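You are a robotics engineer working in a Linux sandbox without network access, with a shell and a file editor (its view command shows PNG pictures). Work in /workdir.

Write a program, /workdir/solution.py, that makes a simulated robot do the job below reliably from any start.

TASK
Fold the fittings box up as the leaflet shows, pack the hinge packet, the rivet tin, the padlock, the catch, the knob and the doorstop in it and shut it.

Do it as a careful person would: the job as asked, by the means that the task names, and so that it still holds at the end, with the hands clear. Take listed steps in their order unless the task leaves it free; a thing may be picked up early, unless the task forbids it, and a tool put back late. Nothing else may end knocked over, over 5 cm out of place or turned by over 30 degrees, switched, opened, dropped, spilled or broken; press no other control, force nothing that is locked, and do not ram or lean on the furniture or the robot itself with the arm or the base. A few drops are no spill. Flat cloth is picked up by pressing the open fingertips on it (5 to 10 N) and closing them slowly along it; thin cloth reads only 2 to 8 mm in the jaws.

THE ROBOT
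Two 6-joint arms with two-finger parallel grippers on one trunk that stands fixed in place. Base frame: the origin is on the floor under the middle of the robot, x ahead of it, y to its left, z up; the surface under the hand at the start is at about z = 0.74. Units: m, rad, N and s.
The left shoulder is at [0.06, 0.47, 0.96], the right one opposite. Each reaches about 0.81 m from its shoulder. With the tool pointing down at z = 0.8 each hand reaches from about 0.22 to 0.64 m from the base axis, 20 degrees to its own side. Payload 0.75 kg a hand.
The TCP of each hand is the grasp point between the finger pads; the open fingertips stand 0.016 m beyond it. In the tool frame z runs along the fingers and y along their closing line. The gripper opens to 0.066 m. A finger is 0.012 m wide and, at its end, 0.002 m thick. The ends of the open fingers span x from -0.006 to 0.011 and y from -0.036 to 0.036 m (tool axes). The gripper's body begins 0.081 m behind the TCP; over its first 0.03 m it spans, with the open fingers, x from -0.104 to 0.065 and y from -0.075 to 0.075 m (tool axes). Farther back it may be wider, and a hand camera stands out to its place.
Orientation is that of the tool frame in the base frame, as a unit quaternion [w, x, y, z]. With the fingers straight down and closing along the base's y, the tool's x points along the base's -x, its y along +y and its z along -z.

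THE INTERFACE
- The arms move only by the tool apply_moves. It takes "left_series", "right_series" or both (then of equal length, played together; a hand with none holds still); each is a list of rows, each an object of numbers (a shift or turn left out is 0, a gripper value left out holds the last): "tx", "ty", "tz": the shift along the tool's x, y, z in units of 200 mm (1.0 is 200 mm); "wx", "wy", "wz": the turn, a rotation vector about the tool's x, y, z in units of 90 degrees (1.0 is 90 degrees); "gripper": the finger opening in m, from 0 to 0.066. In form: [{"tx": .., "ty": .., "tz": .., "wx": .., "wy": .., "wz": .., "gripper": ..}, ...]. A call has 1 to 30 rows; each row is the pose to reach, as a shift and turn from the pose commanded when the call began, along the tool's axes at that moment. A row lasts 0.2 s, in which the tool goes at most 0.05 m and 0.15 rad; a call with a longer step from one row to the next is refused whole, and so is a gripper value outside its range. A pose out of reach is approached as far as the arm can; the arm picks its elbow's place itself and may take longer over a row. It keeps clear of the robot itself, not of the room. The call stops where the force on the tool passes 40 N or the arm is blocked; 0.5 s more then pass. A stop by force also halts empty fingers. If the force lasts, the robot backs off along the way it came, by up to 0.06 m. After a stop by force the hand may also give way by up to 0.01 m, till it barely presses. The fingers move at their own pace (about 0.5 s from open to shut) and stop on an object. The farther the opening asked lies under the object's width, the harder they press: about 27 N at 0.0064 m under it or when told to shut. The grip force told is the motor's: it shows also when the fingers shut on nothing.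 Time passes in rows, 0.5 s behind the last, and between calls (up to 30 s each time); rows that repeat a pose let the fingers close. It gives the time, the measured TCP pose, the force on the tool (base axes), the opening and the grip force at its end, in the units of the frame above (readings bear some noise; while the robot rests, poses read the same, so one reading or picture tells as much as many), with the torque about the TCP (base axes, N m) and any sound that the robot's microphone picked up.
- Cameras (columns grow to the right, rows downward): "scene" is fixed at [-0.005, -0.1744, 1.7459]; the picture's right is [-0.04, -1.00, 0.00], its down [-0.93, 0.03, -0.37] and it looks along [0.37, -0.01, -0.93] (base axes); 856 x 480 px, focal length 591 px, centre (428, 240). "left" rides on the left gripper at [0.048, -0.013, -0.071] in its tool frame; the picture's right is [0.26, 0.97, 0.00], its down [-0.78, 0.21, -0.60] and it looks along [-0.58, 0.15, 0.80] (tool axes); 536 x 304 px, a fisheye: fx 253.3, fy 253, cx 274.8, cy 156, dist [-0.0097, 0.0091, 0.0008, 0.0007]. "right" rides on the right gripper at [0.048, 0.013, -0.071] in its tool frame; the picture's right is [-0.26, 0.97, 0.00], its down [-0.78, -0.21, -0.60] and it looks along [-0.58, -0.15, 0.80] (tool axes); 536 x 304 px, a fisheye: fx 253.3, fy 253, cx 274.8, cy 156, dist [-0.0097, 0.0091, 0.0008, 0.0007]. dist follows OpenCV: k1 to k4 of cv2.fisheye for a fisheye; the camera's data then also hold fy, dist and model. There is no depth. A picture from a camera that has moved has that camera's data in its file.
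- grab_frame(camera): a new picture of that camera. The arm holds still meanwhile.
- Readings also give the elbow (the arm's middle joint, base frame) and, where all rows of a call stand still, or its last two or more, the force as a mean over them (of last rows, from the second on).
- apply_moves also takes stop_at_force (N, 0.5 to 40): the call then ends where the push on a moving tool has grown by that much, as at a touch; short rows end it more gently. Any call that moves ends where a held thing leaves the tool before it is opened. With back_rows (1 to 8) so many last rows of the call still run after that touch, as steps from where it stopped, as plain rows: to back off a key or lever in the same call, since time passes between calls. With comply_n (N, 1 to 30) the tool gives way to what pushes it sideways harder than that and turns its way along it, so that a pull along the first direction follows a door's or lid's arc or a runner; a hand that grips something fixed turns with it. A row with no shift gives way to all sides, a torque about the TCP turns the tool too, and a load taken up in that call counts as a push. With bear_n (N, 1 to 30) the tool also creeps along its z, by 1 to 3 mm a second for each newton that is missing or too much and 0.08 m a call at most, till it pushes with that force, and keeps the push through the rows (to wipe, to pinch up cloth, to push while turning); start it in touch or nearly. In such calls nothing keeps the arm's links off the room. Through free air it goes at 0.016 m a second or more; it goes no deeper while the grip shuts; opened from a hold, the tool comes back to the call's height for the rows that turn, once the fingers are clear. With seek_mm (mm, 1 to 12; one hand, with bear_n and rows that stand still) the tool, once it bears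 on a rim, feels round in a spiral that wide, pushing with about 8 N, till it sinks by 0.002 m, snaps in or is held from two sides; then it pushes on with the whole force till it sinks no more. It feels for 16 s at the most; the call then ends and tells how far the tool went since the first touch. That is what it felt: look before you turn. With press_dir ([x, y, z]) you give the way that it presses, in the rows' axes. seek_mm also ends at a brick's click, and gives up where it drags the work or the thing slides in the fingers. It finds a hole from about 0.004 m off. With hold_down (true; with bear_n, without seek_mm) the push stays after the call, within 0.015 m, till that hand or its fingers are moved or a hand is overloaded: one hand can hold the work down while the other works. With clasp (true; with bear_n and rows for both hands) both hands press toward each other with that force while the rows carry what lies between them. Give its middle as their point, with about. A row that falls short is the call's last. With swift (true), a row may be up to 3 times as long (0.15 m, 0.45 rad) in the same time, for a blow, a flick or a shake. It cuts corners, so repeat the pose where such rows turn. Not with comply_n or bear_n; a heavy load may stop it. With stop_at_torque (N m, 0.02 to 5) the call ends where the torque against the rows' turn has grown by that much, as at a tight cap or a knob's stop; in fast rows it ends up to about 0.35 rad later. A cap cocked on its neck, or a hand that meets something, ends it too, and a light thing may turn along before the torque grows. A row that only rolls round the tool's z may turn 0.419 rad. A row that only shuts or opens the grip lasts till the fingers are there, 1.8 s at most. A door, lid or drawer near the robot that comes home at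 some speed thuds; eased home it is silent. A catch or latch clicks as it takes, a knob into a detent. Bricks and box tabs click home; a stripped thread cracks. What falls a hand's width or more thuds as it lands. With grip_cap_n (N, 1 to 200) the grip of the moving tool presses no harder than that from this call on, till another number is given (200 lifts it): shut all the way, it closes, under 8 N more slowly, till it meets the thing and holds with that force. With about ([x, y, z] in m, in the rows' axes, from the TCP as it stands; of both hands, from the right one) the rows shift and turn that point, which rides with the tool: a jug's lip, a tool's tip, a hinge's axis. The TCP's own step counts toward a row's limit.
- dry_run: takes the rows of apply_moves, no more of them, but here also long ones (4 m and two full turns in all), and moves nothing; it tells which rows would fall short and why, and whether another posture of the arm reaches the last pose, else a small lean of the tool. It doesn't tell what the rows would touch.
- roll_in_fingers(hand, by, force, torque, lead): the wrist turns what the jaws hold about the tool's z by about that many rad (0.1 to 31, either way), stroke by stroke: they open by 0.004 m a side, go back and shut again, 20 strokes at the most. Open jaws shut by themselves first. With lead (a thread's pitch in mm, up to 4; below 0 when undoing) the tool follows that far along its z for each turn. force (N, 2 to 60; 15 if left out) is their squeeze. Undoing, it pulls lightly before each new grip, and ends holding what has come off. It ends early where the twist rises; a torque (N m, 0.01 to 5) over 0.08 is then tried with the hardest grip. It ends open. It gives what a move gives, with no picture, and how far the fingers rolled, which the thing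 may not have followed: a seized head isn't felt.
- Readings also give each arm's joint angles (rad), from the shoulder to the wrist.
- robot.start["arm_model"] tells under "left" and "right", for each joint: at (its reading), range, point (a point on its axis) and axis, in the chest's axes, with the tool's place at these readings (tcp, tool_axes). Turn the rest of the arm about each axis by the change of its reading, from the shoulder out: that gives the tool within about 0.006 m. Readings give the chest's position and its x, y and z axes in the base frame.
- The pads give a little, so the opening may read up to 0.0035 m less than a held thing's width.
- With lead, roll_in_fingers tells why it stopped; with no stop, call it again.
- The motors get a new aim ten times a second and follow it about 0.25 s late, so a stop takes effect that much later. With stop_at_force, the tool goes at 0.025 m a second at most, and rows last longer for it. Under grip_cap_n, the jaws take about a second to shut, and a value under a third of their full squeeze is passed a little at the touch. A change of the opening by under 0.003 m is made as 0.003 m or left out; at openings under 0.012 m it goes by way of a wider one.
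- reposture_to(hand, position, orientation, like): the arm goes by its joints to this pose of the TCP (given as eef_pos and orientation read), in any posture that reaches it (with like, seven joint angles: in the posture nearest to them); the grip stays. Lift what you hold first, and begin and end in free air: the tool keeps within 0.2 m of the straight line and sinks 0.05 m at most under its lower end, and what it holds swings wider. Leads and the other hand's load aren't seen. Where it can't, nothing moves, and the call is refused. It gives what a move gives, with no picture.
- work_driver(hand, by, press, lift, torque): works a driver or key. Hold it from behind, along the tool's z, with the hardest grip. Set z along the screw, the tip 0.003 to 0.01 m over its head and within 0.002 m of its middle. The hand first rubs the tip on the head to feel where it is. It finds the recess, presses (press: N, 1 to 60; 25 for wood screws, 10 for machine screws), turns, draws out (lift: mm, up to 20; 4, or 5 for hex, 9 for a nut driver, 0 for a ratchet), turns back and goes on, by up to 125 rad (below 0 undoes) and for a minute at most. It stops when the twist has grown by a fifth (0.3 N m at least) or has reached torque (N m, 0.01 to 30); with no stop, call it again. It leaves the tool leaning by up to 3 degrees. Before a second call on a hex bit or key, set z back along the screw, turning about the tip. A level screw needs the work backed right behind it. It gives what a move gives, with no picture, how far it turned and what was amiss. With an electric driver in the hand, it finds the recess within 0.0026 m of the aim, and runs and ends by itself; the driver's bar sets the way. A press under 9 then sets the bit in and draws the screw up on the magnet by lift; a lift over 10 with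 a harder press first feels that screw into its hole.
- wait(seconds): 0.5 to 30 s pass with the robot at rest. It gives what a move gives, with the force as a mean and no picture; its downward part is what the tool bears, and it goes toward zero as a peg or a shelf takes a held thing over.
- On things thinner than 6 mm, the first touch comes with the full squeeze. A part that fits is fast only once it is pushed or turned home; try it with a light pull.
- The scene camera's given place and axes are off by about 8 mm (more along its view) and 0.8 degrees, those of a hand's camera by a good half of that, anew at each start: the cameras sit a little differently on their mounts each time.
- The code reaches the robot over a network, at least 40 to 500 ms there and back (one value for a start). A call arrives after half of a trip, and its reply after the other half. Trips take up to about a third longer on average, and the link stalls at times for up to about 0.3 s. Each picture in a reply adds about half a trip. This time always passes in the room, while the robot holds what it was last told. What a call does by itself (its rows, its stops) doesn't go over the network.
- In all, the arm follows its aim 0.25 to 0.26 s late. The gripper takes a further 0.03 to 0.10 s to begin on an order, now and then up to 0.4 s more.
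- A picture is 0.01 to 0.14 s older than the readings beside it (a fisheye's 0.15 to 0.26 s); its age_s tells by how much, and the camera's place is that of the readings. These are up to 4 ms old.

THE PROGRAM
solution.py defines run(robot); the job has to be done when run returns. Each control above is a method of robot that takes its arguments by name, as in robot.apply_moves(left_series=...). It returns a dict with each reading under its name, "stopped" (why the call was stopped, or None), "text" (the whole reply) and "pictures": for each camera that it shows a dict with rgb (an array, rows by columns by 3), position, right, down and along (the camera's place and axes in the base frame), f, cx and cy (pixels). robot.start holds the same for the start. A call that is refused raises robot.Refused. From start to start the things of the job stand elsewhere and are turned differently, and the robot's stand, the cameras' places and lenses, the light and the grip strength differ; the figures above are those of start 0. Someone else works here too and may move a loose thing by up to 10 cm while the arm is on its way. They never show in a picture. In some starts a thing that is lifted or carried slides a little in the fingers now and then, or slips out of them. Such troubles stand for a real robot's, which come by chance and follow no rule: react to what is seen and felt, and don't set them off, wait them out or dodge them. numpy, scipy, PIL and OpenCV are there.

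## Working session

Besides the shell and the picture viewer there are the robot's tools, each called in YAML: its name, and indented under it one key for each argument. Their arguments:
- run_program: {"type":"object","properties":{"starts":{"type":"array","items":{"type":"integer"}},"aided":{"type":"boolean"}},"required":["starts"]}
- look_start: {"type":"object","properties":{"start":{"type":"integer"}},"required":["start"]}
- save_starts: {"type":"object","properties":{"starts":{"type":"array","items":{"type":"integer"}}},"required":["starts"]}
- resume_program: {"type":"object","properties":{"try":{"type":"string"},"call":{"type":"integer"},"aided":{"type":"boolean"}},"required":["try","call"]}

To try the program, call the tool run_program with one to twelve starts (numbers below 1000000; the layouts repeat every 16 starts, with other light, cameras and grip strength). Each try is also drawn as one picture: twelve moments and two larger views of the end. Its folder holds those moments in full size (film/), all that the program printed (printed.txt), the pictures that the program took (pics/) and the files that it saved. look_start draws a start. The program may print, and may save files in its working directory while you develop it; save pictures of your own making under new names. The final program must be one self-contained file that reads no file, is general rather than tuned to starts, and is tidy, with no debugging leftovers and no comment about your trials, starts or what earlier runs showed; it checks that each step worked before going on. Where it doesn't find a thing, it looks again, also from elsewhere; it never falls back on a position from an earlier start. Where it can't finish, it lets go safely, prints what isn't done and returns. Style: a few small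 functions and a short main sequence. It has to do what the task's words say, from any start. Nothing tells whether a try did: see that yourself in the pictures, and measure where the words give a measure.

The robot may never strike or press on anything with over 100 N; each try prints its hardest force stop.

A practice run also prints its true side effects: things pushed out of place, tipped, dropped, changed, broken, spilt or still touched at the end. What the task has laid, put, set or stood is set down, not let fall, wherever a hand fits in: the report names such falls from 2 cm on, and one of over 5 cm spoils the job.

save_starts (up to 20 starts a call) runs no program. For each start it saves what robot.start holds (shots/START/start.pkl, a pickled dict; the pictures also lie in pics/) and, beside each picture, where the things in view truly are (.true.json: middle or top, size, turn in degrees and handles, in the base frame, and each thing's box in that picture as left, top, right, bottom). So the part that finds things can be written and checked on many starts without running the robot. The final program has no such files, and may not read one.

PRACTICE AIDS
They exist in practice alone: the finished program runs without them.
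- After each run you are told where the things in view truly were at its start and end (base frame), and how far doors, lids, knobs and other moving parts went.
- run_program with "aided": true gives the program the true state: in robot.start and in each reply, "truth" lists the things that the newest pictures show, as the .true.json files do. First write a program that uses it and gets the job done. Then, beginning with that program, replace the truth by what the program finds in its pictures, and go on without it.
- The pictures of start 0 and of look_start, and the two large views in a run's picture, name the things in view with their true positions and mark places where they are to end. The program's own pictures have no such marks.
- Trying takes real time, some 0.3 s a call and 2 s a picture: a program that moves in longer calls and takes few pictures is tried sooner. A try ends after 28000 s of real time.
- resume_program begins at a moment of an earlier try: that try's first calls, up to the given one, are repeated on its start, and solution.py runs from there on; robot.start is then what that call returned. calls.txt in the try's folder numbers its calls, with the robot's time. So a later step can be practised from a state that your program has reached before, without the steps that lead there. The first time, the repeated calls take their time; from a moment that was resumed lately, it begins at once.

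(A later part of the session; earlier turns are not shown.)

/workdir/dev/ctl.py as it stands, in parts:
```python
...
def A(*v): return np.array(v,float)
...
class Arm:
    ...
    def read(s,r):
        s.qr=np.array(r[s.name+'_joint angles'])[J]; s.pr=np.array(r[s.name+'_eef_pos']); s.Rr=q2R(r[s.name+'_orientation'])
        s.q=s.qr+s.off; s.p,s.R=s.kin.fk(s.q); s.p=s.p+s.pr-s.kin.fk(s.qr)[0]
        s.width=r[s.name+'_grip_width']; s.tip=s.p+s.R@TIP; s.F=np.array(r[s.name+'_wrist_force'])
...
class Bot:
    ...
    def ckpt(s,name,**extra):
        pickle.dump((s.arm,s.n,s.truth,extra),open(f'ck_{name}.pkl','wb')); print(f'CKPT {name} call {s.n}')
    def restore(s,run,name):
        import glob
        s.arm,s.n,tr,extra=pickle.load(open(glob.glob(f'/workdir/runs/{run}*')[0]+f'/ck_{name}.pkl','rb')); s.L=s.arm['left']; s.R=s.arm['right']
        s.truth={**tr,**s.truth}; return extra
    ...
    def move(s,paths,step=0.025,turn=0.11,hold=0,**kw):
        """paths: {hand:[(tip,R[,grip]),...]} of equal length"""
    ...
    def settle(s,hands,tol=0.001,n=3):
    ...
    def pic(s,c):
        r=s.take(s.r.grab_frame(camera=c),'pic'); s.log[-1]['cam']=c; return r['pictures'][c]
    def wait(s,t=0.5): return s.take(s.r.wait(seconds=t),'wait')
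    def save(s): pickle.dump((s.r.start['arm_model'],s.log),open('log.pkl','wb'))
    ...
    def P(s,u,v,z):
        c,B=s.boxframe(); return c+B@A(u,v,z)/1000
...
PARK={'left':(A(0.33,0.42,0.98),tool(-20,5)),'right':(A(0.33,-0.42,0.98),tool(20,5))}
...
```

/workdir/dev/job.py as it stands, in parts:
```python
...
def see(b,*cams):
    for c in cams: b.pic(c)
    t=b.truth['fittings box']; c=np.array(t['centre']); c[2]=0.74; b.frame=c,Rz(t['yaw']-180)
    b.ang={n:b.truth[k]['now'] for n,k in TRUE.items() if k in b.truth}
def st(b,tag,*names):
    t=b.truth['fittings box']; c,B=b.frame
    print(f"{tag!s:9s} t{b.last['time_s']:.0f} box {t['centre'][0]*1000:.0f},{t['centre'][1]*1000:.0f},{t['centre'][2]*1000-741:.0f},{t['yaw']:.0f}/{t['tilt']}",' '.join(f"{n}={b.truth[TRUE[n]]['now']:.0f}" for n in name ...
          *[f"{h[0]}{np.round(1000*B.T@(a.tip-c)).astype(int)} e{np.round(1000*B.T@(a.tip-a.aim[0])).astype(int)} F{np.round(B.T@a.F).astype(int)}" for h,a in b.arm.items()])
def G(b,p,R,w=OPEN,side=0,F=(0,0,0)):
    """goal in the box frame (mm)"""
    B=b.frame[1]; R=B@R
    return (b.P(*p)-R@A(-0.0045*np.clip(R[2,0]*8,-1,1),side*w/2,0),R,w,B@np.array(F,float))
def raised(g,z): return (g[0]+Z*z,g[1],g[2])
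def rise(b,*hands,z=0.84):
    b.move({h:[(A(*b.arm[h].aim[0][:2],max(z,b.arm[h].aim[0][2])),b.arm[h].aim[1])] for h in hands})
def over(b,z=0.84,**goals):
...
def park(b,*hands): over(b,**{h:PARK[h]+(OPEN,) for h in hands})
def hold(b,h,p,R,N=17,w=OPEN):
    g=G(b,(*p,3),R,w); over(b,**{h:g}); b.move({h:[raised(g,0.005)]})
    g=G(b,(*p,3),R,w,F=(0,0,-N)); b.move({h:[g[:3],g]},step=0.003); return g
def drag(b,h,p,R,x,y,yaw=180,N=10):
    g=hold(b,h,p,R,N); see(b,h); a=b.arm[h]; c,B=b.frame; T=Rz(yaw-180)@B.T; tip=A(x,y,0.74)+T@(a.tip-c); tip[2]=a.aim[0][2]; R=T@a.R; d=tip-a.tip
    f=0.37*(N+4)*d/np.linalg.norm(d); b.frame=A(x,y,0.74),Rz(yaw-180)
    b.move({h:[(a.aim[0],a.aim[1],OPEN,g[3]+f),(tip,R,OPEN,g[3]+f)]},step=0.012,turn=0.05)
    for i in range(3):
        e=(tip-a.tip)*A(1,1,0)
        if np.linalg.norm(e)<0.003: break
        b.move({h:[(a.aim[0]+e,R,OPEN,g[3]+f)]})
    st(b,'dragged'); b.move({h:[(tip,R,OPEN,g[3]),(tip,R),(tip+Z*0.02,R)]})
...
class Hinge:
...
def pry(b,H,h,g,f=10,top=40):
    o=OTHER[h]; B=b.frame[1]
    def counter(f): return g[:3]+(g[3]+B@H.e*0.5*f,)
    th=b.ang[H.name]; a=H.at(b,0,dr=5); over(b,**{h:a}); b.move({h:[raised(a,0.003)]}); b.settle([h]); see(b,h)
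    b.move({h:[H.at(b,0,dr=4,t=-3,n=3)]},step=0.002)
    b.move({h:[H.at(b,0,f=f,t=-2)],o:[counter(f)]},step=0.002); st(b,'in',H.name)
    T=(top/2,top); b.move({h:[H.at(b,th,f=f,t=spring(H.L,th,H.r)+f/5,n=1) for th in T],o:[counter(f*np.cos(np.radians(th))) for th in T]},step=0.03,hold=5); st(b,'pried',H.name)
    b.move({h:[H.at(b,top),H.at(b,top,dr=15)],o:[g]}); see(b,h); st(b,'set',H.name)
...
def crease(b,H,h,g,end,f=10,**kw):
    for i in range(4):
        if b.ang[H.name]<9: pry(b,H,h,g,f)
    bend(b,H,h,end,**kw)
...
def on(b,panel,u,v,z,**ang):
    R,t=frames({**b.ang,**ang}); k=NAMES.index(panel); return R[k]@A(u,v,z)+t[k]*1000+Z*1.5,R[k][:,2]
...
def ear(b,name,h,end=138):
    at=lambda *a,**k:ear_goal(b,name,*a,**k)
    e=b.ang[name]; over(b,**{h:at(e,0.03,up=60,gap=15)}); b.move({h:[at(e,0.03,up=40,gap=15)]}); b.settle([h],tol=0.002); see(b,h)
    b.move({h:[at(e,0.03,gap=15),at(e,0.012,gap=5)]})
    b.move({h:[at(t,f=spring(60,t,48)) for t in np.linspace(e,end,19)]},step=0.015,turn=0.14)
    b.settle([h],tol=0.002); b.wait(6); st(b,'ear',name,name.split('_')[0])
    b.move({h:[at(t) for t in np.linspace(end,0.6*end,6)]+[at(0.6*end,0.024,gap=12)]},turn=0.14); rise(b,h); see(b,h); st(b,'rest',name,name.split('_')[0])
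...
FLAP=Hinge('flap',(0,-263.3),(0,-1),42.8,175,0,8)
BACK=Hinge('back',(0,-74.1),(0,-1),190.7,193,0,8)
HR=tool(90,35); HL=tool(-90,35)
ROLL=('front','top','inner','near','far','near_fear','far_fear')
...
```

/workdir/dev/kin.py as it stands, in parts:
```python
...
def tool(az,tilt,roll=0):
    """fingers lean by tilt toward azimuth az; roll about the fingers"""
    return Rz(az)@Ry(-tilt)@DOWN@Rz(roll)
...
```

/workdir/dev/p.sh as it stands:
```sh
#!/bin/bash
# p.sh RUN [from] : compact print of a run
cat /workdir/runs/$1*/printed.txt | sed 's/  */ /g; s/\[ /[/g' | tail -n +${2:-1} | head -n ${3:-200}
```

```bash
cd /workdir && python3 - <<'E'
s=open('dev/job.py').read()
s=s.replace('''def hold(b,h,p,R,N=17,w=OPEN):
    g=G(b,(*p,3),R,w); over(b,**{h:g}); b.move({h:[raised(g,0.005)]})
    g=G(b,(*p,3),R,w,F=(0,0,-N)); b.move({h:[g[:3],g]},step=0.003); return g
def drag(b,h,p,R,x,y,yaw=180,N=10):
    g=hold(b,h,p,R,N); see(b,h);''','''def hold(b,h,p,R,N=17,w=OPEN,z=3,fv=0):
    g=G(b,(*p,z),R,w); over(b,**{h:g}); b.move({h:[raised(g,0.006)]}); b.settle([h],tol=0.003,n=2)
    g=G(b,(*p,z),R,w,F=(0,fv,-N)); b.move({h:[g[:3],g]},step=0.003); return g
def drag(b,h,p,R,x,y,yaw=180,N=10,g=None):
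    g=g or hold(b,h,p,R,N); see(b,h);''')
s=s.replace("HR=tool(90,35); HL=tool(-90,35)","HR=tool(90,45); HL=tool(-90,45)")
s=s.replace("tip,R,OPEN,g[3]","tip,R,g[2],g[3]").replace("a.aim[1],OPEN,g[3]+f","a.aim[1],g[2],g[3]+f").replace("e,R,OPEN,g[3]+f","e,R,g[2],g[3]+f")
s+='''
LID=('back','lid','flap','near_wing','far_wing','near_bear','far_bear','near','far')
def lid_goal(b,back,lid=0,s=118,off=0,f=0,lean=45):
    R=tool(90,lean); c,n=on(b,'lid',0,-264.8,-1.5,back=back,lid=lid); p,_=on(b,'lid',0,-125-s,-1.5-off,back=back,lid=lid)
    if back<45: p=c+R[:,2]*(140-s)+R[:,0]*(5+off); p[2]=max(p[2],8); return b.P(*p),b.frame[1]@R,0.04,b.frame[1]@n*f
    x=R[:,0]*np.clip((R[:,0]@n)*8,-1,1)*4.5
    return b.P(*(p-x)),b.frame[1]@R,0.04,b.frame[1]@n*f
def raise_lid(b,end=92):
    th=b.ang['back']+0.73*b.ang['lid']; g=lid_goal(b,th,s=160); over(b,right=g); b.move({'right':[g]}); b.settle(['right'],tol=0.002); see(b,'right')
    b.move({'right':[lid_goal(b,th)]},step=0.008); st(b,'under',*LID)
    for T in(np.linspace(th,40,4),(50,60,70),(80,end)):
        b.move({'right':[lid_goal(b,t,f=0.7) for t in T]},step=0.02); b.pic('left'); st(b,T[-1],*LID)
'''
open('dev/job.py','w').write(s)
E
cat > solution.py <<'E'
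import sys; sys.path.insert(0,'/workdir/dev')
from job import *
def run(robot):
    b=Bot(robot); b.__dict__.update(b.restore('044','wings')); g=b.g
    park(b,'right'); b.move({'left':[g[:3]]}); g=hold(b,'left',(0,-163),HL,w=0.04); see(b,'left')
    b.ang['flap']=0; crease(b,FLAP,'right',g,125)
    b.ckpt('flap',frame=b.frame,ang=b.ang,g=g)
    park(b,'right'); drag(b,'left',None,None,0.39,0.03,g=g,N=17); see(b,'left')
    g=hold(b,'left',(0,69),HL,z=55,fv=-3); see(b,'left')
    for n in('near_bear','far_bear'): ear(b,n,'right',146)
    b.ckpt('bears',frame=b.frame,ang=b.ang,g=g)
    for i in range(3):
        if b.ang['back']+0.73*b.ang['lid']<6: pry(b,BACK,'right',g,6,36); st(b,'set',*LID)
    b.ckpt('pried',frame=b.frame,ang=b.ang,g=g)
    raise_lid(b)
    b.ckpt('up',frame=b.frame,ang=b.ang,g=g)
    b.save()
E
```

```text
(no output)
```

resume_program:
  try: "044_start3"
  call: 237
  aided: true

```text
start 3: the program ran to its end; ended at 554 s after 129 calls; force stops 0; side effects: order box roll is still touched; picture: runs/045_start3/film.png
truly, at the start (base frame, m): fittings box middle [0.431, 0.046, 0.741], turned 175.0 degrees; hinge packet middle [0.342, -0.304, 0.75], turned -164.0 degrees; fittings box inside top [0.431, 0.045, 0.743], turned 175.0 degrees; rivet tin middle [0.45, -0.361, 0.75], turned 37.0 degrees; padlock middle [0.686, -0.288, 0.748], turned 63.0 degrees; catch middle [0.304, 0.286, 0.748], turned -53.0 degrees; knob middle [0.542, 0.375, 0.752], turned 35.0 degrees; doorstop middle [0.468, 0.294, 0.751], turned -63.0 degrees; fittings box right front ear middle [0.318, 0.157, 0.741], turned to -0.0 degrees (shut 90.0, open 0.0); fittings box inner wall middle [0.445, 0.203, 0.741], turned to -0.0 degrees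 (shut 90.0, open 0.0); fittings box wall top middle [0.442, 0.174, 0.741], turned to -0.0 degrees (shut 90.0, open 0.0); fittings box front wall middle [0.44, 0.146, 0.741], turned to -0.0 degrees (shut 90.0, open 0.0); fittings box right lid wing middle [0.302, -0.14, 0.741], turned to 0.0 degrees (shut 90.0, open 0.0); fittings box lid middle [0.413, -0.147, 0.741], turned to 0.0 degrees (shut 90.0, open 0.0); fittings box right back ear middle [0.3, -0.041, 0.741], turned to 0.0 degrees (shut 90.0, open 0.0); fittings box right side middle [0.309, 0.058, 0.741], turned to 0.0 degrees (shut 90.0, open 0.0)
truly, at the end (base frame, m): fittings box middle [0.386, 0.035, 0.742], turned -178.0 degrees; hinge packet middle [0.342, -0.304, 0.75], turned -164.0 degrees; fittings box inside top [0.387, 0.034, 0.743], turned -178.0 degrees; rivet tin middle [0.45, -0.361, 0.75], turned 37.0 degrees; padlock middle [0.686, -0.288, 0.748], turned 63.0 degrees; catch middle [0.304, 0.286, 0.748], turned -53.0 degrees; knob middle [0.542, 0.375, 0.752], turned 35.0 degrees; doorstop middle [0.468, 0.294, 0.751], turned -63.0 degrees; fittings box wall top middle [0.384, 0.106, 0.793], turned to 83.6 degrees (shut 90.0, open 0.0); fittings box inner wall middle [0.384, 0.102, 0.768], turned to 95.5 degrees (shut 90.0, open 0.0); fittings box front wall middle [0.383, 0.11, 0.767], turned to 89.6 degrees (shut 90.0, open 0.0); fittings box left front ear middle [0.451, 0.109, 0.768], turned to 89.6 degrees (shut 90.0, open 0.0); fittings box right front ear middle [0.316, 0.103, 0.768], turned to 89.6 degrees (shut 90.0, open 0.0); fittings box left side middle [0.483, 0.039, 0.767], turned to 89.0 degrees (shut 90.0, open 0.0); fittings box right side middle [0.29, 0.031, 0.767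], turned to 89.0 degrees (shut 90.0, open 0.0); fittings box left back ear middle [0.458, -0.035, 0.768], turned to 85.2 degrees (shut 90.0, open 0.0)
truly, parts that move: fittings box right front ear turns from 90 (shut) to 0 (open) degrees: -0 at the start, -0 to 96.6 on the way, 89.6 at the end; fittings box inner wall turns from 90 (shut) to 0 (open) degrees: -0 at the start, -0 to 109.8 on the way, 95.5 at the end; fittings box wall top turns from 90 (shut) to 0 (open) degrees: -0 at the start, -0 to 96.2 on the way, 83.6 at the end; fittings box front wall turns from 90 (shut) to 0 (open) degrees: -0 at the start, -0 to 90.6 on the way, 89.6 at the end; fittings box right lid wing turns from 90 (shut) to 0 (open) degrees: 0 at the start, 0 to 150.9 on the way, 81.7 at the end; fittings box lid turns from 90 (shut) to 0 (open) degrees: 0 at the start, -0.5 to 0.2 on the way, -0.2 at the end; fittings box right back ear turns from 90 (shut) to 0 (open) degrees: 0 at the start, -5.6 to 145.2 on the way, 84.2 at the end; fittings box right side turns from 90 (shut) to 0 (open) degrees: 0 at the start, 0 to 89 on the way, 89 at the end
78/0 back=-0 l[-1 65 57] e[-1 -2 -1] F[-4  6 23] r[   6 -226    6] e[2 6 2] F[-5 -5  4]
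pried     t513 box 387,35,0,-178/0 back=-0 l[-1 65 57] e[-1 -2 -1] F[-1  3 19] r[  -5 -181  118] e[-9 15  1] F[ 0  1 -7]
set       t514 box 387,35,1,-178/0 back=-0 l[-1 65 57] e[-1 -2 -1] F[-4  2 26] r[   6 -214  125] e[ 1 -5 -1] F[10  8 -4]
set       t514 box 387,35,1,-178/0 back=-0 lid=-0 flap=13 near_wing=82 far_wing=84 near_bear=84 far_bear=85 near=89 far=89 l[-1 65 57] e[-1 -2 -1] F[-4  2 26] r[   6 -214  125] e[ 1 -5 -1] F[10  8 -4]
in        t521 box 387,35,0,-178/0 back=-0 l[-1 65 57] e[-1 -2 -1] F[ 2  3 24] r[   7 -225    6] e[2 7 2] F[ -5 -10  10]
pried     t524 box 387,35,0,-178/0 back=-0 l[-1 65 57] e[-1 -2 -1] F[-1  3 21] r[  -7 -176  120] e[-11  20   2] F[ 0  0 -7]
set       t525 box 387,35,1,-178/0 back=-0 l[-1 65 57] e[-1 -2 -1] F[-1  1 25] r[   4 -210  126] e[ 0 -1  0] F[ 9  8 -4]
set       t525 box 387,35,1,-178/0 back=-0 lid=-0 flap=16 near_wing=82 far_wing=84 near_bear=84 far_bear=85 near=89 far=89 l[-1 65 57] e[-1 -2 -1] F[-1  1 25] r[   4 -210  126] e[ 0 -1  0] F[ 9  8 -4]
in        t533 box 386,35,0,-178/0 back=-0 l[-1 65 57] e[-1 -2 -1] F[-3  6 21] r[  -3 -213    7] e[-8 19  3] F[-7 -6  4]
pried     t536 box 386,35,0,-178/0 back=-0 l[-1 65 57] e[-1 -2 -1] F[-1  2 21] r[  -6 -177  121] e[-11  19   3] F[ 2  0 -6]
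set       t537 box 386,35,1,-178/0 back=-0 l[ 0 65 57] e[-1 -2 -1] F[ 2  0 25] r[   5 -210  128] e[ 0 -1  2] F[ 8  8 -4]
set       t537 box 386,35,1,-178/0 back=-0 lid=-0 flap=20 near_wing=82 far_wing=84 near_bear=84 far_bear=85 near=89 far=89 l[ 0 65 57] e[-1 -2 -1] F[ 2  0 25] r[   5 -210  128] e[ 0 -1  2] F[ 8  8 -4]
CKPT pried call 353
under     t547 box 386,35,1,-178/0 back=-0 lid=-0 flap=21 near_wing=82 far_wing=84 near_bear=84 far_bear=85 near=89 far=89 l[ 0 65 57] e[-1 -1 -1] F[ 0 -2 25] r[  -1 -251    9] e[-1  2  1] F[-7 -3  5]
40.0      t550 box 386,35,1,-178/0 back=-0 lid=-0 flap=21 near_wing=82 far_wing=84 near_bear=84 far_bear=85 near=89 far=89 l[ 0 65 57] e[-1 -1 -1] F[ 1 -1 25] r[   0 -207  108] e[0 3 4] F[ 1 -1 -7]
70        t552 box 386,35,1,-178/0 back=-0 lid=-0 flap=21 near_wing=82 far_wing=84 near_bear=84 far_bear=85 near=89 far=89 l[ 0 66 57] e[-1 -1 -1] F[ 0  0 26] r[  -1 -134  160] e[-1  3  4] F[-8 -5  0]
92        t553 box 386,35,1,-178/0 back=-0 lid=-0 flap=21 near_wing=82 far_wing=84 near_bear=84 far_bear=85 near=89 far=89 l[ 0 66 57] e[-1 -1 -1] F[ 1 -1 26] r[ -1 -72 171] e[-1  1  4] F[-8 -7  2]
CKPT up call 366
```

```bash
cd /workdir && dev/p.sh 045 1 32 | cut -c1-170; python3 dev/mos.py 045 right 4 0.75
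```

```text
 near -9 call 238
in t388 box 390,125,0,-180/0 flap=1 l[0 -163 7] e[0 1 1] F[1 5 21] r[3 -270 4] e[-2 4 0] F[-8 -18 4]
pried t390 box 390,126,1,-180/0 flap=0 l[-1 -163 7] e[-1 1 0] F[-5 8 21] r[-10 -234 37] e[-15 30 4] F[1 0 -8]
set t391 box 390,126,1,-180/0 flap=0 l[1 -165 6] e[0 2 0] F[2 -1 27] r[5 -279 42] e[-1 -1 0] F[8 9 -6]
in t400 box 389,126,1,-180/0 flap=1 l[1 -165 7] e[0 2 0] F[0 7 20] r[7 -270 6] e[3 3 1] F[-8 -21 5]
pried t402 box 389,126,1,-179/0 flap=51 l[1 -164 7] e[0 2 0] F[1 3 20] r[7 -253 39] e[3 11 7] F[-2 -12 1]
set t404 box 389,126,1,-179/0 flap=22 l[-1 -164 6] e[0 2 0] F[-3 2 27] r[0 -276 42] e[0 0 0] F[9 8 -6]
bent t408 box 389,126,1,-179/0 flap=125 l[-1 -164 6] e[0 2 0] F[-2 1 27] r[0 -226 35] e[-5 5 0] F[-1 -3 8]
bent t417 box 389,126,1,-179/0 flap=115 l[-1 -164 6] e[0 2 0] F[-2 2 27] r[9 -230 39] e[4 1 4] F[-1 -3 -4]
rest t421 box 389,126,1,-179/0 flap=66 l[-1 -164 6] e[0 2 0] F[-3 2 27] r[5 -248 103] e[1 4 11] F[0 1 -7]
CKPT flap call 279
dragged t431 box 388,34,1,-177/0 l[3 -162 8] e[19 12 2] F[13 -5 11] r[-61 -451 243] e[-1 -1 3] F[7 2 0]
IK FAIL right [0.315 0.006 0.764] 0.0053 [1.09 0.85 1.18 -0.02 1.11 -3.06]
IK FAIL right [0.315 0.006 0.764] 0.0053 [1.09 0.85 1.18 -0.02 1.11 -3.06]
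ear t466 box 387,36,0,-178/0 near_bear=144 near=89 l[-1 64 57] e[-1 -2 -1] F[-1 2 27] r[-72 -27 24] e[1 0 0] F[4 4 6]
IK FAIL right [0.315 0.006 0.764] 0.0053 [1.09 0.85 1.18 -0.02 1.11 -3.06]
rest t471 box 387,36,0,-178/0 near_bear=84 near=89 l[-1 64 57] e[-1 -2 -1] F[-2 1 28] r[-47 -74 98] e[1 -1 -2] F[0 0 -6]
ear t497 box 387,36,1,-178/0 far_bear=147 far=89 l[-1 64 57] e[-1 -2 -1] F[-1 2 28] r[73 -28 24] e[-1 0 0] F[0 0 -4]
rest t502 box 387,36,0,-178/0 far_bear=85 far=89 l[-1 64 57] e[-1 -2 -1] F[0 1 28] r[45 -74 98] e[-3 -1 -2] F[1 2 -7]
CKPT bears call 321
in t511 box 387,35,0,-178/0 back=-0 l[-1 65 57] e[-1 -2 -1] F[-4 6 23] r[6 -226 6] e[2 6 2] F[-5 -5 4]
pried t513 box 387,35,0,-178/0 back=-0 l[-1 65 57] e[-1 -2 -1] F[-1 3 19] r[-5 -181 118] e[-9 15 1] F[0 1 -7]
set t514 box 387,35,1,-178/0 back=-0 l[-1 65 57] e[-1 -2 -1] F[-4 2 26] r[6 -214 125] e[1 -5 -1] F[10 8 -4]
set t514 box 387,35,1,-178/0 back=-0 lid=-0 flap=13 near_wing=82 far_wing=84 near_bear=84 far_bear=85 near=89 far=89 l[-1 65 57] e[-1 -2 -1] F[-4 2 26] r[6 -214 125] e[1 
in t521 box 387,35,0,-178/0 back=-0 l[-1 65 57] e[-1 -2 -1] F[2 3 24] r[7 -225 6] e[2 7 2] F[-5 -10 10]
pried t524 box 387,35,0,-178/0 back=-0 l[-1 65 57] e[-1 -2 -1] F[-1 3 21] r[-7 -176 120] e[-11 20 2] F[0 0 -7]
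set t525 box 387,35,1,-178/0 back=-0 l[-1 65 57] e[-1 -2 -1] F[-1 1 25] r[4 -210 126] e[0 -1 0] F[9 8 -4]
set t525 box 387,35,1,-178/0 back=-0 lid=-0 flap=16 near_wing=82 far_wing=84 near_bear=84 far_bear=85 near=89 far=89 l[-1 65 57] e[-1 -2 -1] F[-1 1 25] r[4 -210 126] e[0 
in t533 box 386,35,0,-178/0 back=-0 l[-1 65 57] e[-1 -2 -1] F[-3 6 21] r[-3 -213 7] e[-8 19 3] F[-7 -6 4]
pried t536 box 386,35,0,-178/0 back=-0 l[-1 65 57] e[-1 -2 -1] F[-1 2 21] r[-6 -177 121] e[-11 19 3] F[2 0 -6]
set t537 box 386,35,1,-178/0 back=-0 l[0 65 57] e[-1 -2 -1] F[2 0 25] r[5 -210 128] e[0 -1 2] F[8 8 -4]
set t537 box 386,35,1,-178/0 back=-0 lid=-0 flap=20 near_wing=82 far_wing=84 near_bear=84 far_bear=85 near=89 far=89 l[0 65 57] e[-1 -2 -1] F[2 0 25] r[5 -210 128] e[0 -1
```

View /workdir/tmp/a.png

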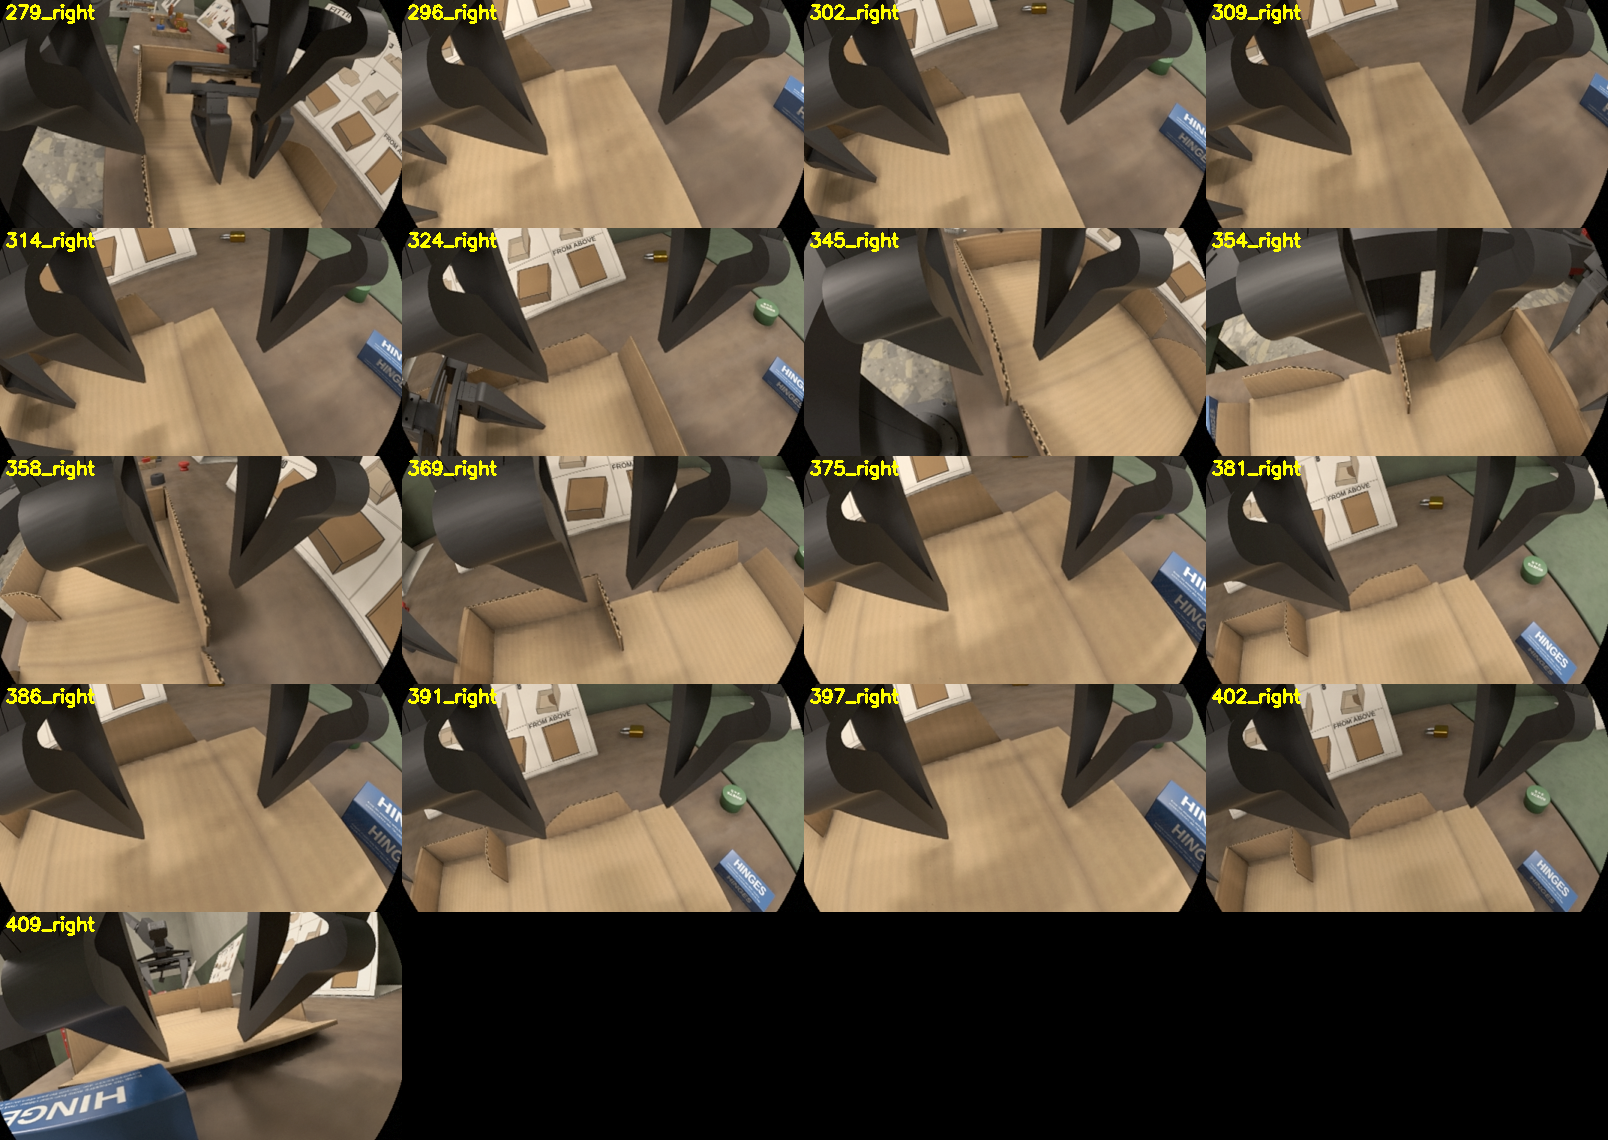

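```bash
cd /workdir && python3 - <<'E'
import json,glob,numpy as np
t=json.load(open('shots/3/pics/000_scene.true.json'))
t=t if isinstance(t,list) else t.get('things',t)
for x in t:
    if 'box' not in x['name']: print(x)
for k in range(16):
    T={}
    for f in glob.glob(f'shots/{k}/pics/*.true.json'):
        t=json.load(open(f)); t=t if isinstance(t,list) else t.get('things',t)
        for x in t: T[x['name']]=x
    print(k,' '.join(f"{n.split()[-1][:4]}({T[n]['centre'][0]*1000:.0f},{T[n]['centre'][1]*1000:.0f},{T[n]['yaw']:.0f})" if n in T else n+'?' for n in('fittings box','hinge packet','rivet tin','padlock','catch','knob','doorstop')))
E
```

```text
{'name': 'hinge packet', 'centre': [0.342, -0.304, 0.75], 'size': [0.079, 0.025, 0.02], 'yaw': -164.0, 'tilt': 0, 'foot_top_z': [0.74, 0.76], 'box': [500, 166, 530, 187]}
{'name': 'rivet tin', 'centre': [0.45, -0.361, 0.75], 'size': [0.039, 0.039, 0.02], 'yaw': 37.0, 'tilt': 0, 'foot_top_z': [0.74, 0.76]}
{'name': 'padlock', 'centre': [0.686, -0.288, 0.748], 'size': [0.054, 0.034, 0.016], 'yaw': 63.0, 'tilt': 0, 'foot_top_z': [0.74, 0.756], 'box': [421, 61, 442, 77]}
{'name': 'catch', 'centre': [0.304, 0.286, 0.748], 'size': [0.046, 0.028, 0.016], 'yaw': -53.0, 'tilt': 0, 'foot_top_z': [0.74, 0.756], 'box': [311, 310, 328, 332]}
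{'name': 'knob', 'centre': [0.542, 0.375, 0.752], 'size': [0.03, 0.03, 0.024], 'yaw': 35.0, 'tilt': 0, 'foot_top_z': [0.74, 0.764], 'box': [228, 252, 239, 265]}
{'name': 'doorstop', 'centre': [0.468, 0.294, 0.751], 'size': [0.034, 0.034, 0.022], 'yaw': -63.0, 'tilt': 0, 'foot_top_z': [0.74, 0.762]}
0 box(391,-166,159) pack(306,-532,62) tin(555,-358,-12) padl(395,-462,-167) catc(298,192,112) knob(391,180,-83) door(576,173,49)
1 box(390,49,178) pack(348,-340,-32) tin(555,-208,45) padl(691,-293,-155) catc(415,367,116) knob(294,367,133) door(579,170,-27)
2 box(434,-6,171) pack(415,-480,177) tin(328,-354,100) padl(519,-403,176) catc(536,209,-7) knob(323,276,88) door(472,254,-100)
3 box(431,46,175) pack(342,-304,-164) tin(450,-361,37) padl(686,-288,63) catc(304,286,-53) knob(542,375,35) door(468,294,-63)
4 box(459,-5,-172) pack(383,-355,-170) tin(288,-333,8) padl(543,-380,105) catc(533,265,125) knob(652,172,58) door(304,200,117)
5 box(464,-2,-176) pack(381,-353,-104) tin(305,-367,-108) padl(607,-329,4) catc(686,251,113) knob(532,274,-39) door(324,209,148)
6 box(421,-152,150) pack(376,-529,-164) tin(270,-492,-15) padl(498,-443,114) catc(552,46,-85) knob(461,134,-98) door(619,208,-13)
7 box(444,-30,-170) pack(317,-533,30) tin(405,-420,115) padl(559,-480,150) catc(297,136,71) knob(309,202,157) door(381,213,-133)
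8 box(349,-24,153) pack(308,-380,151) tin(501,-356,149) padl(422,-358,8) catc(250,198,0) knob(633,281,-103) door(295,284,34)
9 box(443,-47,-176) pack(328,-502,-64) tin(313,-386,135) padl(491,-450,-85) catc(425,192,7) knob(314,234,-50) door(648,127,109)
10 box(480,35,170) pack(412,-391,131) tin(414,-305,167) padl(507,-371,-151) catc(482,292,-152) knob(271,13,76) door(276,212,116)
11 box(389,-11,161) pack(503,-385,-13) tin(529,-194,-176) padl(600,-273,173) catc(410,324,-66) knob(413,231,-27) door(582,169,58)
12 box(399,6,169) pack(448,-398,-76) tin(715,-375,-101) padl(585,-269,14) catc(366,314,40) knob(444,296,-21) door(301,262,74)
13 box(465,47,154) pack(313,-274,65) tin(401,-310,-42) padl(566,-293,99) catc(581,265,164) knob(407,276,-38) door(377,337,-168)
14 box(395,195,176) pack(345,-236,68) tin(484,-200,120) padl(596,-213,25) catc(484,433,68) knob(593,377,85) door(396,446,-69)
15 box(391,16,178) pack(687,-311,-86) tin(525,-289,-31) padl(457,-334,78) catc(437,267,96) knob(385,297,-76) door(666,284,-121)
```

```bash
cd /workdir && cat >> dev/job.py <<'E'
def lift_lid(b,top=55):
    H=Hinge('flap',(0,-263.3),(0,-1),42.8,175,0,8)
    def at(back,lid,flap,w,r=22):
        p,_=on(b,'flap',0,-263.3-r,0,back=back,lid=lid,flap=flap); return G(b,p,H.R(90-back-lid-flap),w)
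    fl=b.ang['flap']; over(b,right=at(0,0,fl,0.035,60)); b.move({'right':[at(0,0,fl,0.035,55)]}); b.settle(['right'],tol=0.002); see(b,'right')
    b.move({'right':[at(0,0,fl,0.035)]}); b.move({'right':[at(0,0,fl,0)]},hold=3); st(b,'pinched',*LID[:3]); print(b.R.width)
    b.move({'right':[at(top*t,12*min(1,3*t),fl+(50-fl)*t,0) for t in np.linspace(0,1,7)]},step=0.02); st(b,'lifted',*LID[:3]); b.wait(4)
    b.move({'right':[at(25,5,60,0)]}); b.move({'right':[at(25,5,60,0.035)]},hold=2); b.move({'right':[at(25,5,60,0.035,70)]}); see(b,'right'); st(b,'rest',*LID)
SPOTS={'hinge packet':(-52,-22),'knob':(-52,39),'padlock':(-2,-30),'doorstop':(-2,30),'rivet tin':(50,-35),'catch':(50,22)}
def pack(b,name,az,lean):
    t=b.truth[name]; c=np.array(t['centre']); h='left' if c[1]>0 else 'right'; a=b.arm[h]; W=t['size'][1]
    R=tool(az,lean); tip=A(c[0],c[1],0.746)+R[:,0]*0.0045*-1+R[:,2]*A(1,1,0)*0.006; w=min(OPEN,W+0.024)
    over(b,**{h:(tip+Z*0.04,R,w)}); b.move({h:[(tip+Z*0.03,R,w)]}); b.settle([h],tol=0.002); b.pic(h)
    b.move({h:[(tip,R,w)]}); b.move({h:[(tip,R,0)]},hold=4); print(name,'width',a.width,np.round(1000*(a.tip-tip)))
    b.move({h:[(tip+Z*0.05,R,0)]}); T=b.frame[1]@Rz((90 if h=='right' else -90)-az)
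    goal=b.P(*SPOTS[name],3)+T@(tip-A(c[0],c[1],0.74)); R=T@R
    over(b,z=0.96 if h=='right' else 0.84,**{h:(goal,R,0)}); b.move({h:[(goal+Z*0.04,R,0)]}); b.settle([h],tol=0.002); b.pic(h)
    b.move({h:[(goal+Z*0.008,R,0),(goal-Z*0.001,R,0)]},step=0.008); b.move({h:[(goal-Z*0.001,R,a.width+0.009)]},hold=3); rise(b,h); see(b,h)
    t=b.truth[name]; print(name,np.round(1000*b.frame[1].T@(np.array(t['centre'])-b.frame[0])),t['yaw'],t['tilt']); st(b,'packed',*LID[:3])
    if h=='right': rise(b,h,z=0.96)
E
cat > solution.py <<'E'
import sys; sys.path.insert(0,'/workdir/dev')
from job import *
def run(robot):
    b=Bot(robot); b.__dict__.update(b.restore('045','bears')); g=b.g
    lift_lid(b)
    b.ckpt('lifted',frame=b.frame,ang=b.ang,g=g)
    raise_lid(b); b.wait(4); b.move({'right':[lid_goal(b,t) for t in(80,65,50)]+[lid_goal(b,46,off=40)]}); rise(b,'right',z=0.96); see(b,'left','right'); st(b,'rest',*LID)
    b.ckpt('up',frame=b.frame,ang=b.ang,g=g)
    b.move({'left':[g[:3]]}); park(b,'left')
    for n,az,lean in(('hinge packet',16,15),('rivet tin',30,20),('padlock',63,28)): pack(b,n,az,lean)
    over(b,z=0.96,right=PARK['right'])
    for n,az,lean in(('catch',-53,10),('knob',-20,10),('doorstop',-20,10)): pack(b,n,az,lean)
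    b.ckpt('packed',frame=b.frame,ang=b.ang,g=g)
    b.save()
E
```

```text
(no output)
```

resume_program:
  try: "045_start3"
  call: 321
  aided: true

```text
start 3: the program crashed; ended at 563 s after 36 calls; force stops 1, the hardest at 40 N; side effects: pack hinges is still touched; picture: runs/046_start3/film.png
truly, at the start (base frame, m): fittings box middle [0.431, 0.046, 0.741], turned 175.0 degrees; hinge packet middle [0.342, -0.304, 0.75], turned -164.0 degrees; fittings box inside top [0.431, 0.045, 0.743], turned 175.0 degrees; rivet tin middle [0.45, -0.361, 0.75], turned 37.0 degrees; padlock middle [0.686, -0.288, 0.748], turned 63.0 degrees; catch middle [0.304, 0.286, 0.748], turned -53.0 degrees; knob middle [0.542, 0.375, 0.752], turned 35.0 degrees; doorstop middle [0.468, 0.294, 0.751], turned -63.0 degrees; fittings box right front ear middle [0.318, 0.157, 0.741], turned to -0.0 degrees (shut 90.0, open 0.0); fittings box inner wall middle [0.445, 0.203, 0.741], turned to -0.0 degrees (shut 90.0, open 0.0); fittings box wall top middle [0.442, 0.174, 0.741], turned to -0.0 degrees (shut 90.0, open 0.0); fittings box front wall middle [0.44, 0.146, 0.741], turned to -0.0 degrees (shut 90.0, open 0.0); fittings box right lid wing middle [0.302, -0.14, 0.741], turned to 0.0 degrees (shut 90.0, open 0.0); fittings box lid middle [0.413, -0.147, 0.741], turned to 0.0 degrees (shut 90.0, open 0.0); fittings box right back ear middle [0.3, -0.041, 0.741], turned to 0.0 degrees (shut 90.0, open 0.0); fittings box right side middle [0.309, 0.058, 0.741], turned to 0.0 degrees (shut 90.0, open 0.0)
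truly, at the end (base frame, m): fittings box middle [0.387, 0.035, 0.741], turned -178.0 degrees; hinge packet middle [0.399, -0.319, 0.75], turned -163.0 degrees; fittings box inside top [0.387, 0.033, 0.743], turned -178.0 degrees; rivet tin middle [0.45, -0.361, 0.75], turned 37.0 degrees; padlock middle [0.686, -0.288, 0.748], turned 63.0 degrees; catch middle [0.304, 0.286, 0.748], turned -53.0 degrees; knob middle [0.542, 0.375, 0.752], turned 35.0 degrees; doorstop middle [0.468, 0.294, 0.751], turned -63.0 degrees; fittings box lid flap middle [0.396, -0.182, 0.882], turned to 60.4 degrees (shut 90.0, open 0.0); fittings box lid middle [0.394, -0.132, 0.818], turned to 0.3 degrees (shut 90.0, open 0.0); fittings box right lid wing middle [0.299, -0.127, 0.834], turned to 81.7 degrees (shut 90.0, open 0.0); fittings box left lid wing middle [0.488, -0.118, 0.834], turned to 83.9 degrees (shut 90.0, open 0.0); blue hose tail middle [0.363, 0.475, 0.773], turned -90.0 degrees; fittings box back wall middle [0.391, -0.059, 0.758], turned to 39.1 degrees (shut 90.0, open 0.0); red hose tail middle [0.439, 0.475, 0.773], turned -90.0 degrees; fittings box right back ear middle [0.322, -0.041, 0.767], turned to 85.0 degrees (shut 90.0, open 0.0)
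truly, parts that move: fittings box right front ear turns from 90 (shut) to 0 (open) degrees: -0 at the start, -0 to 90.8 on the way, 90.7 at the end; fittings box inner wall turns from 90 (shut) to 0 (open) degrees: -0 at the start, -0 to 96.5 on the way, 93.3 at the end; fittings box wall top turns from 90 (shut) to 0 (open) degrees: -0 at the start, -0 to 85.9 on the way, 85.9 at the end; fittings box front wall turns from 90 (shut) to 0 (open) degrees: -0 at the start, -0 to 90.5 on the way, 89.4 at the end; fittings box right lid wing turns from 90 (shut) to 0 (open) degrees: 0 at the start, 0 to 82 on the way, 81.7 at the end; fittings box lid turns from 90 (shut) to 0 (open) degrees: 0 at the start, -0.3 to 12 on the way, 0.3 at the end; fittings box right back ear turns from 90 (shut) to 0 (open) degrees: 0 at the start, -5.6 to 145.2 on the way, 85 at the end; fittings box right side turns from 90 (shut) to 0 (open) degrees: 0 at the start, 0 to 89.1 on the way, 89.1 at the end
-1  4] F[-11 -16  -4]
rest      t522 box 387,35,0,-178/0 back=-0 lid=-0 flap=60 near_wing=82 far_wing=84 near_bear=84 far_bear=85 near=89 far=89 l[-1 65 57] e[-1 -1 -1] F[ 0  2 27] r[   8 -242  169] e[ 4 -2  6] F[ 1  1 -7]
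CKPT lifted call 333
under     t531 box 387,35,0,-178/0 back=21 lid=-0 flap=60 near_wing=82 far_wing=84 near_bear=84 far_bear=85 near=89 far=89 l[-1 65 57] e[-1 -2 -1] F[ 0  1 26] r[   1 -250    9] e[1 3 1] F[-7 -3  6]
40.0      t533 box 387,35,1,-178/1 back=39 lid=4 flap=60 near_wing=82 far_wing=84 near_bear=84 far_bear=85 near=89 far=89 l[-1 65 57] e[-1 -2 -1] F[ 0  2 28] r[   2 -207  109] e[2 2 5] F[ 1  1 -9]
70        t536 box 387,35,1,-178/1 back=63 lid=9 flap=60 near_wing=82 far_wing=84 near_bear=84 far_bear=85 near=89 far=89 l[-1 65 57] e[-1 -2 -1] F[ 0  2 28] r[   2 -136  161] e[2 0 4] F[-8 -7  1]
92        t537 box 387,35,1,-178/1 back=85 lid=9 flap=60 near_wing=82 far_wing=84 near_bear=84 far_bear=85 near=89 far=89 l[-1 65 57] e[-1 -2 -1] F[-1  3 28] r[  3 -73 173] e[3 0 5] F[-9 -8  1]
rest      t547 box 387,35,0,-177/0 back=39 lid=0 flap=60 near_wing=82 far_wing=84 near_bear=85 far_bear=85 near=89 far=89 l[ 1 65 57] e[-1 -2 -1] F[-1  1 27] r[  -3 -227  224] e[ 1 -2  4] F[ 1  1 -6]
CKPT up call 349
   !! stops so far: 1, the hardest at 40 N
   !! stopped in row 2 (right hand): the force on the tool passed its limit at 40 N (the readings are from after the stop); the commanded pose is now the measured one
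Traceback (most recent call last):
  File "solution.py", line 10, in run
    for n,az,lean in(('hinge packet',16,15),('rivet tin',30,20),('padlock',63,28)): pack(b,n,az,lean)
                                                                                    ~~~~^^^^^^^^^^^^^
  File "/workdir/dev/job.py", line 154, in pack
    b.move({h:[(tip,R,w)]}); b.move({h:[(tip,R,0)]},hold=4); print(name,'width',a.width,np.round(1000*(a.tip-tip)))
    ~~~~~~^^^^^^^^^^^^^^^^^
  File "/workdir/dev/ctl.py", line 85, in move
    return s.play(seq,**kw)
           ~~~~~~^^^^^^^^^^
  File "/workdir/dev/ctl.py", line 118, in play
    if r['stopped'] or 'out of reach' in r['text']: s.save(); raise RuntimeError('stopped')
                                                              ^^^^^^^^^^^^^^^^^^^^^^^^^^^^^
RuntimeError: stopped
```

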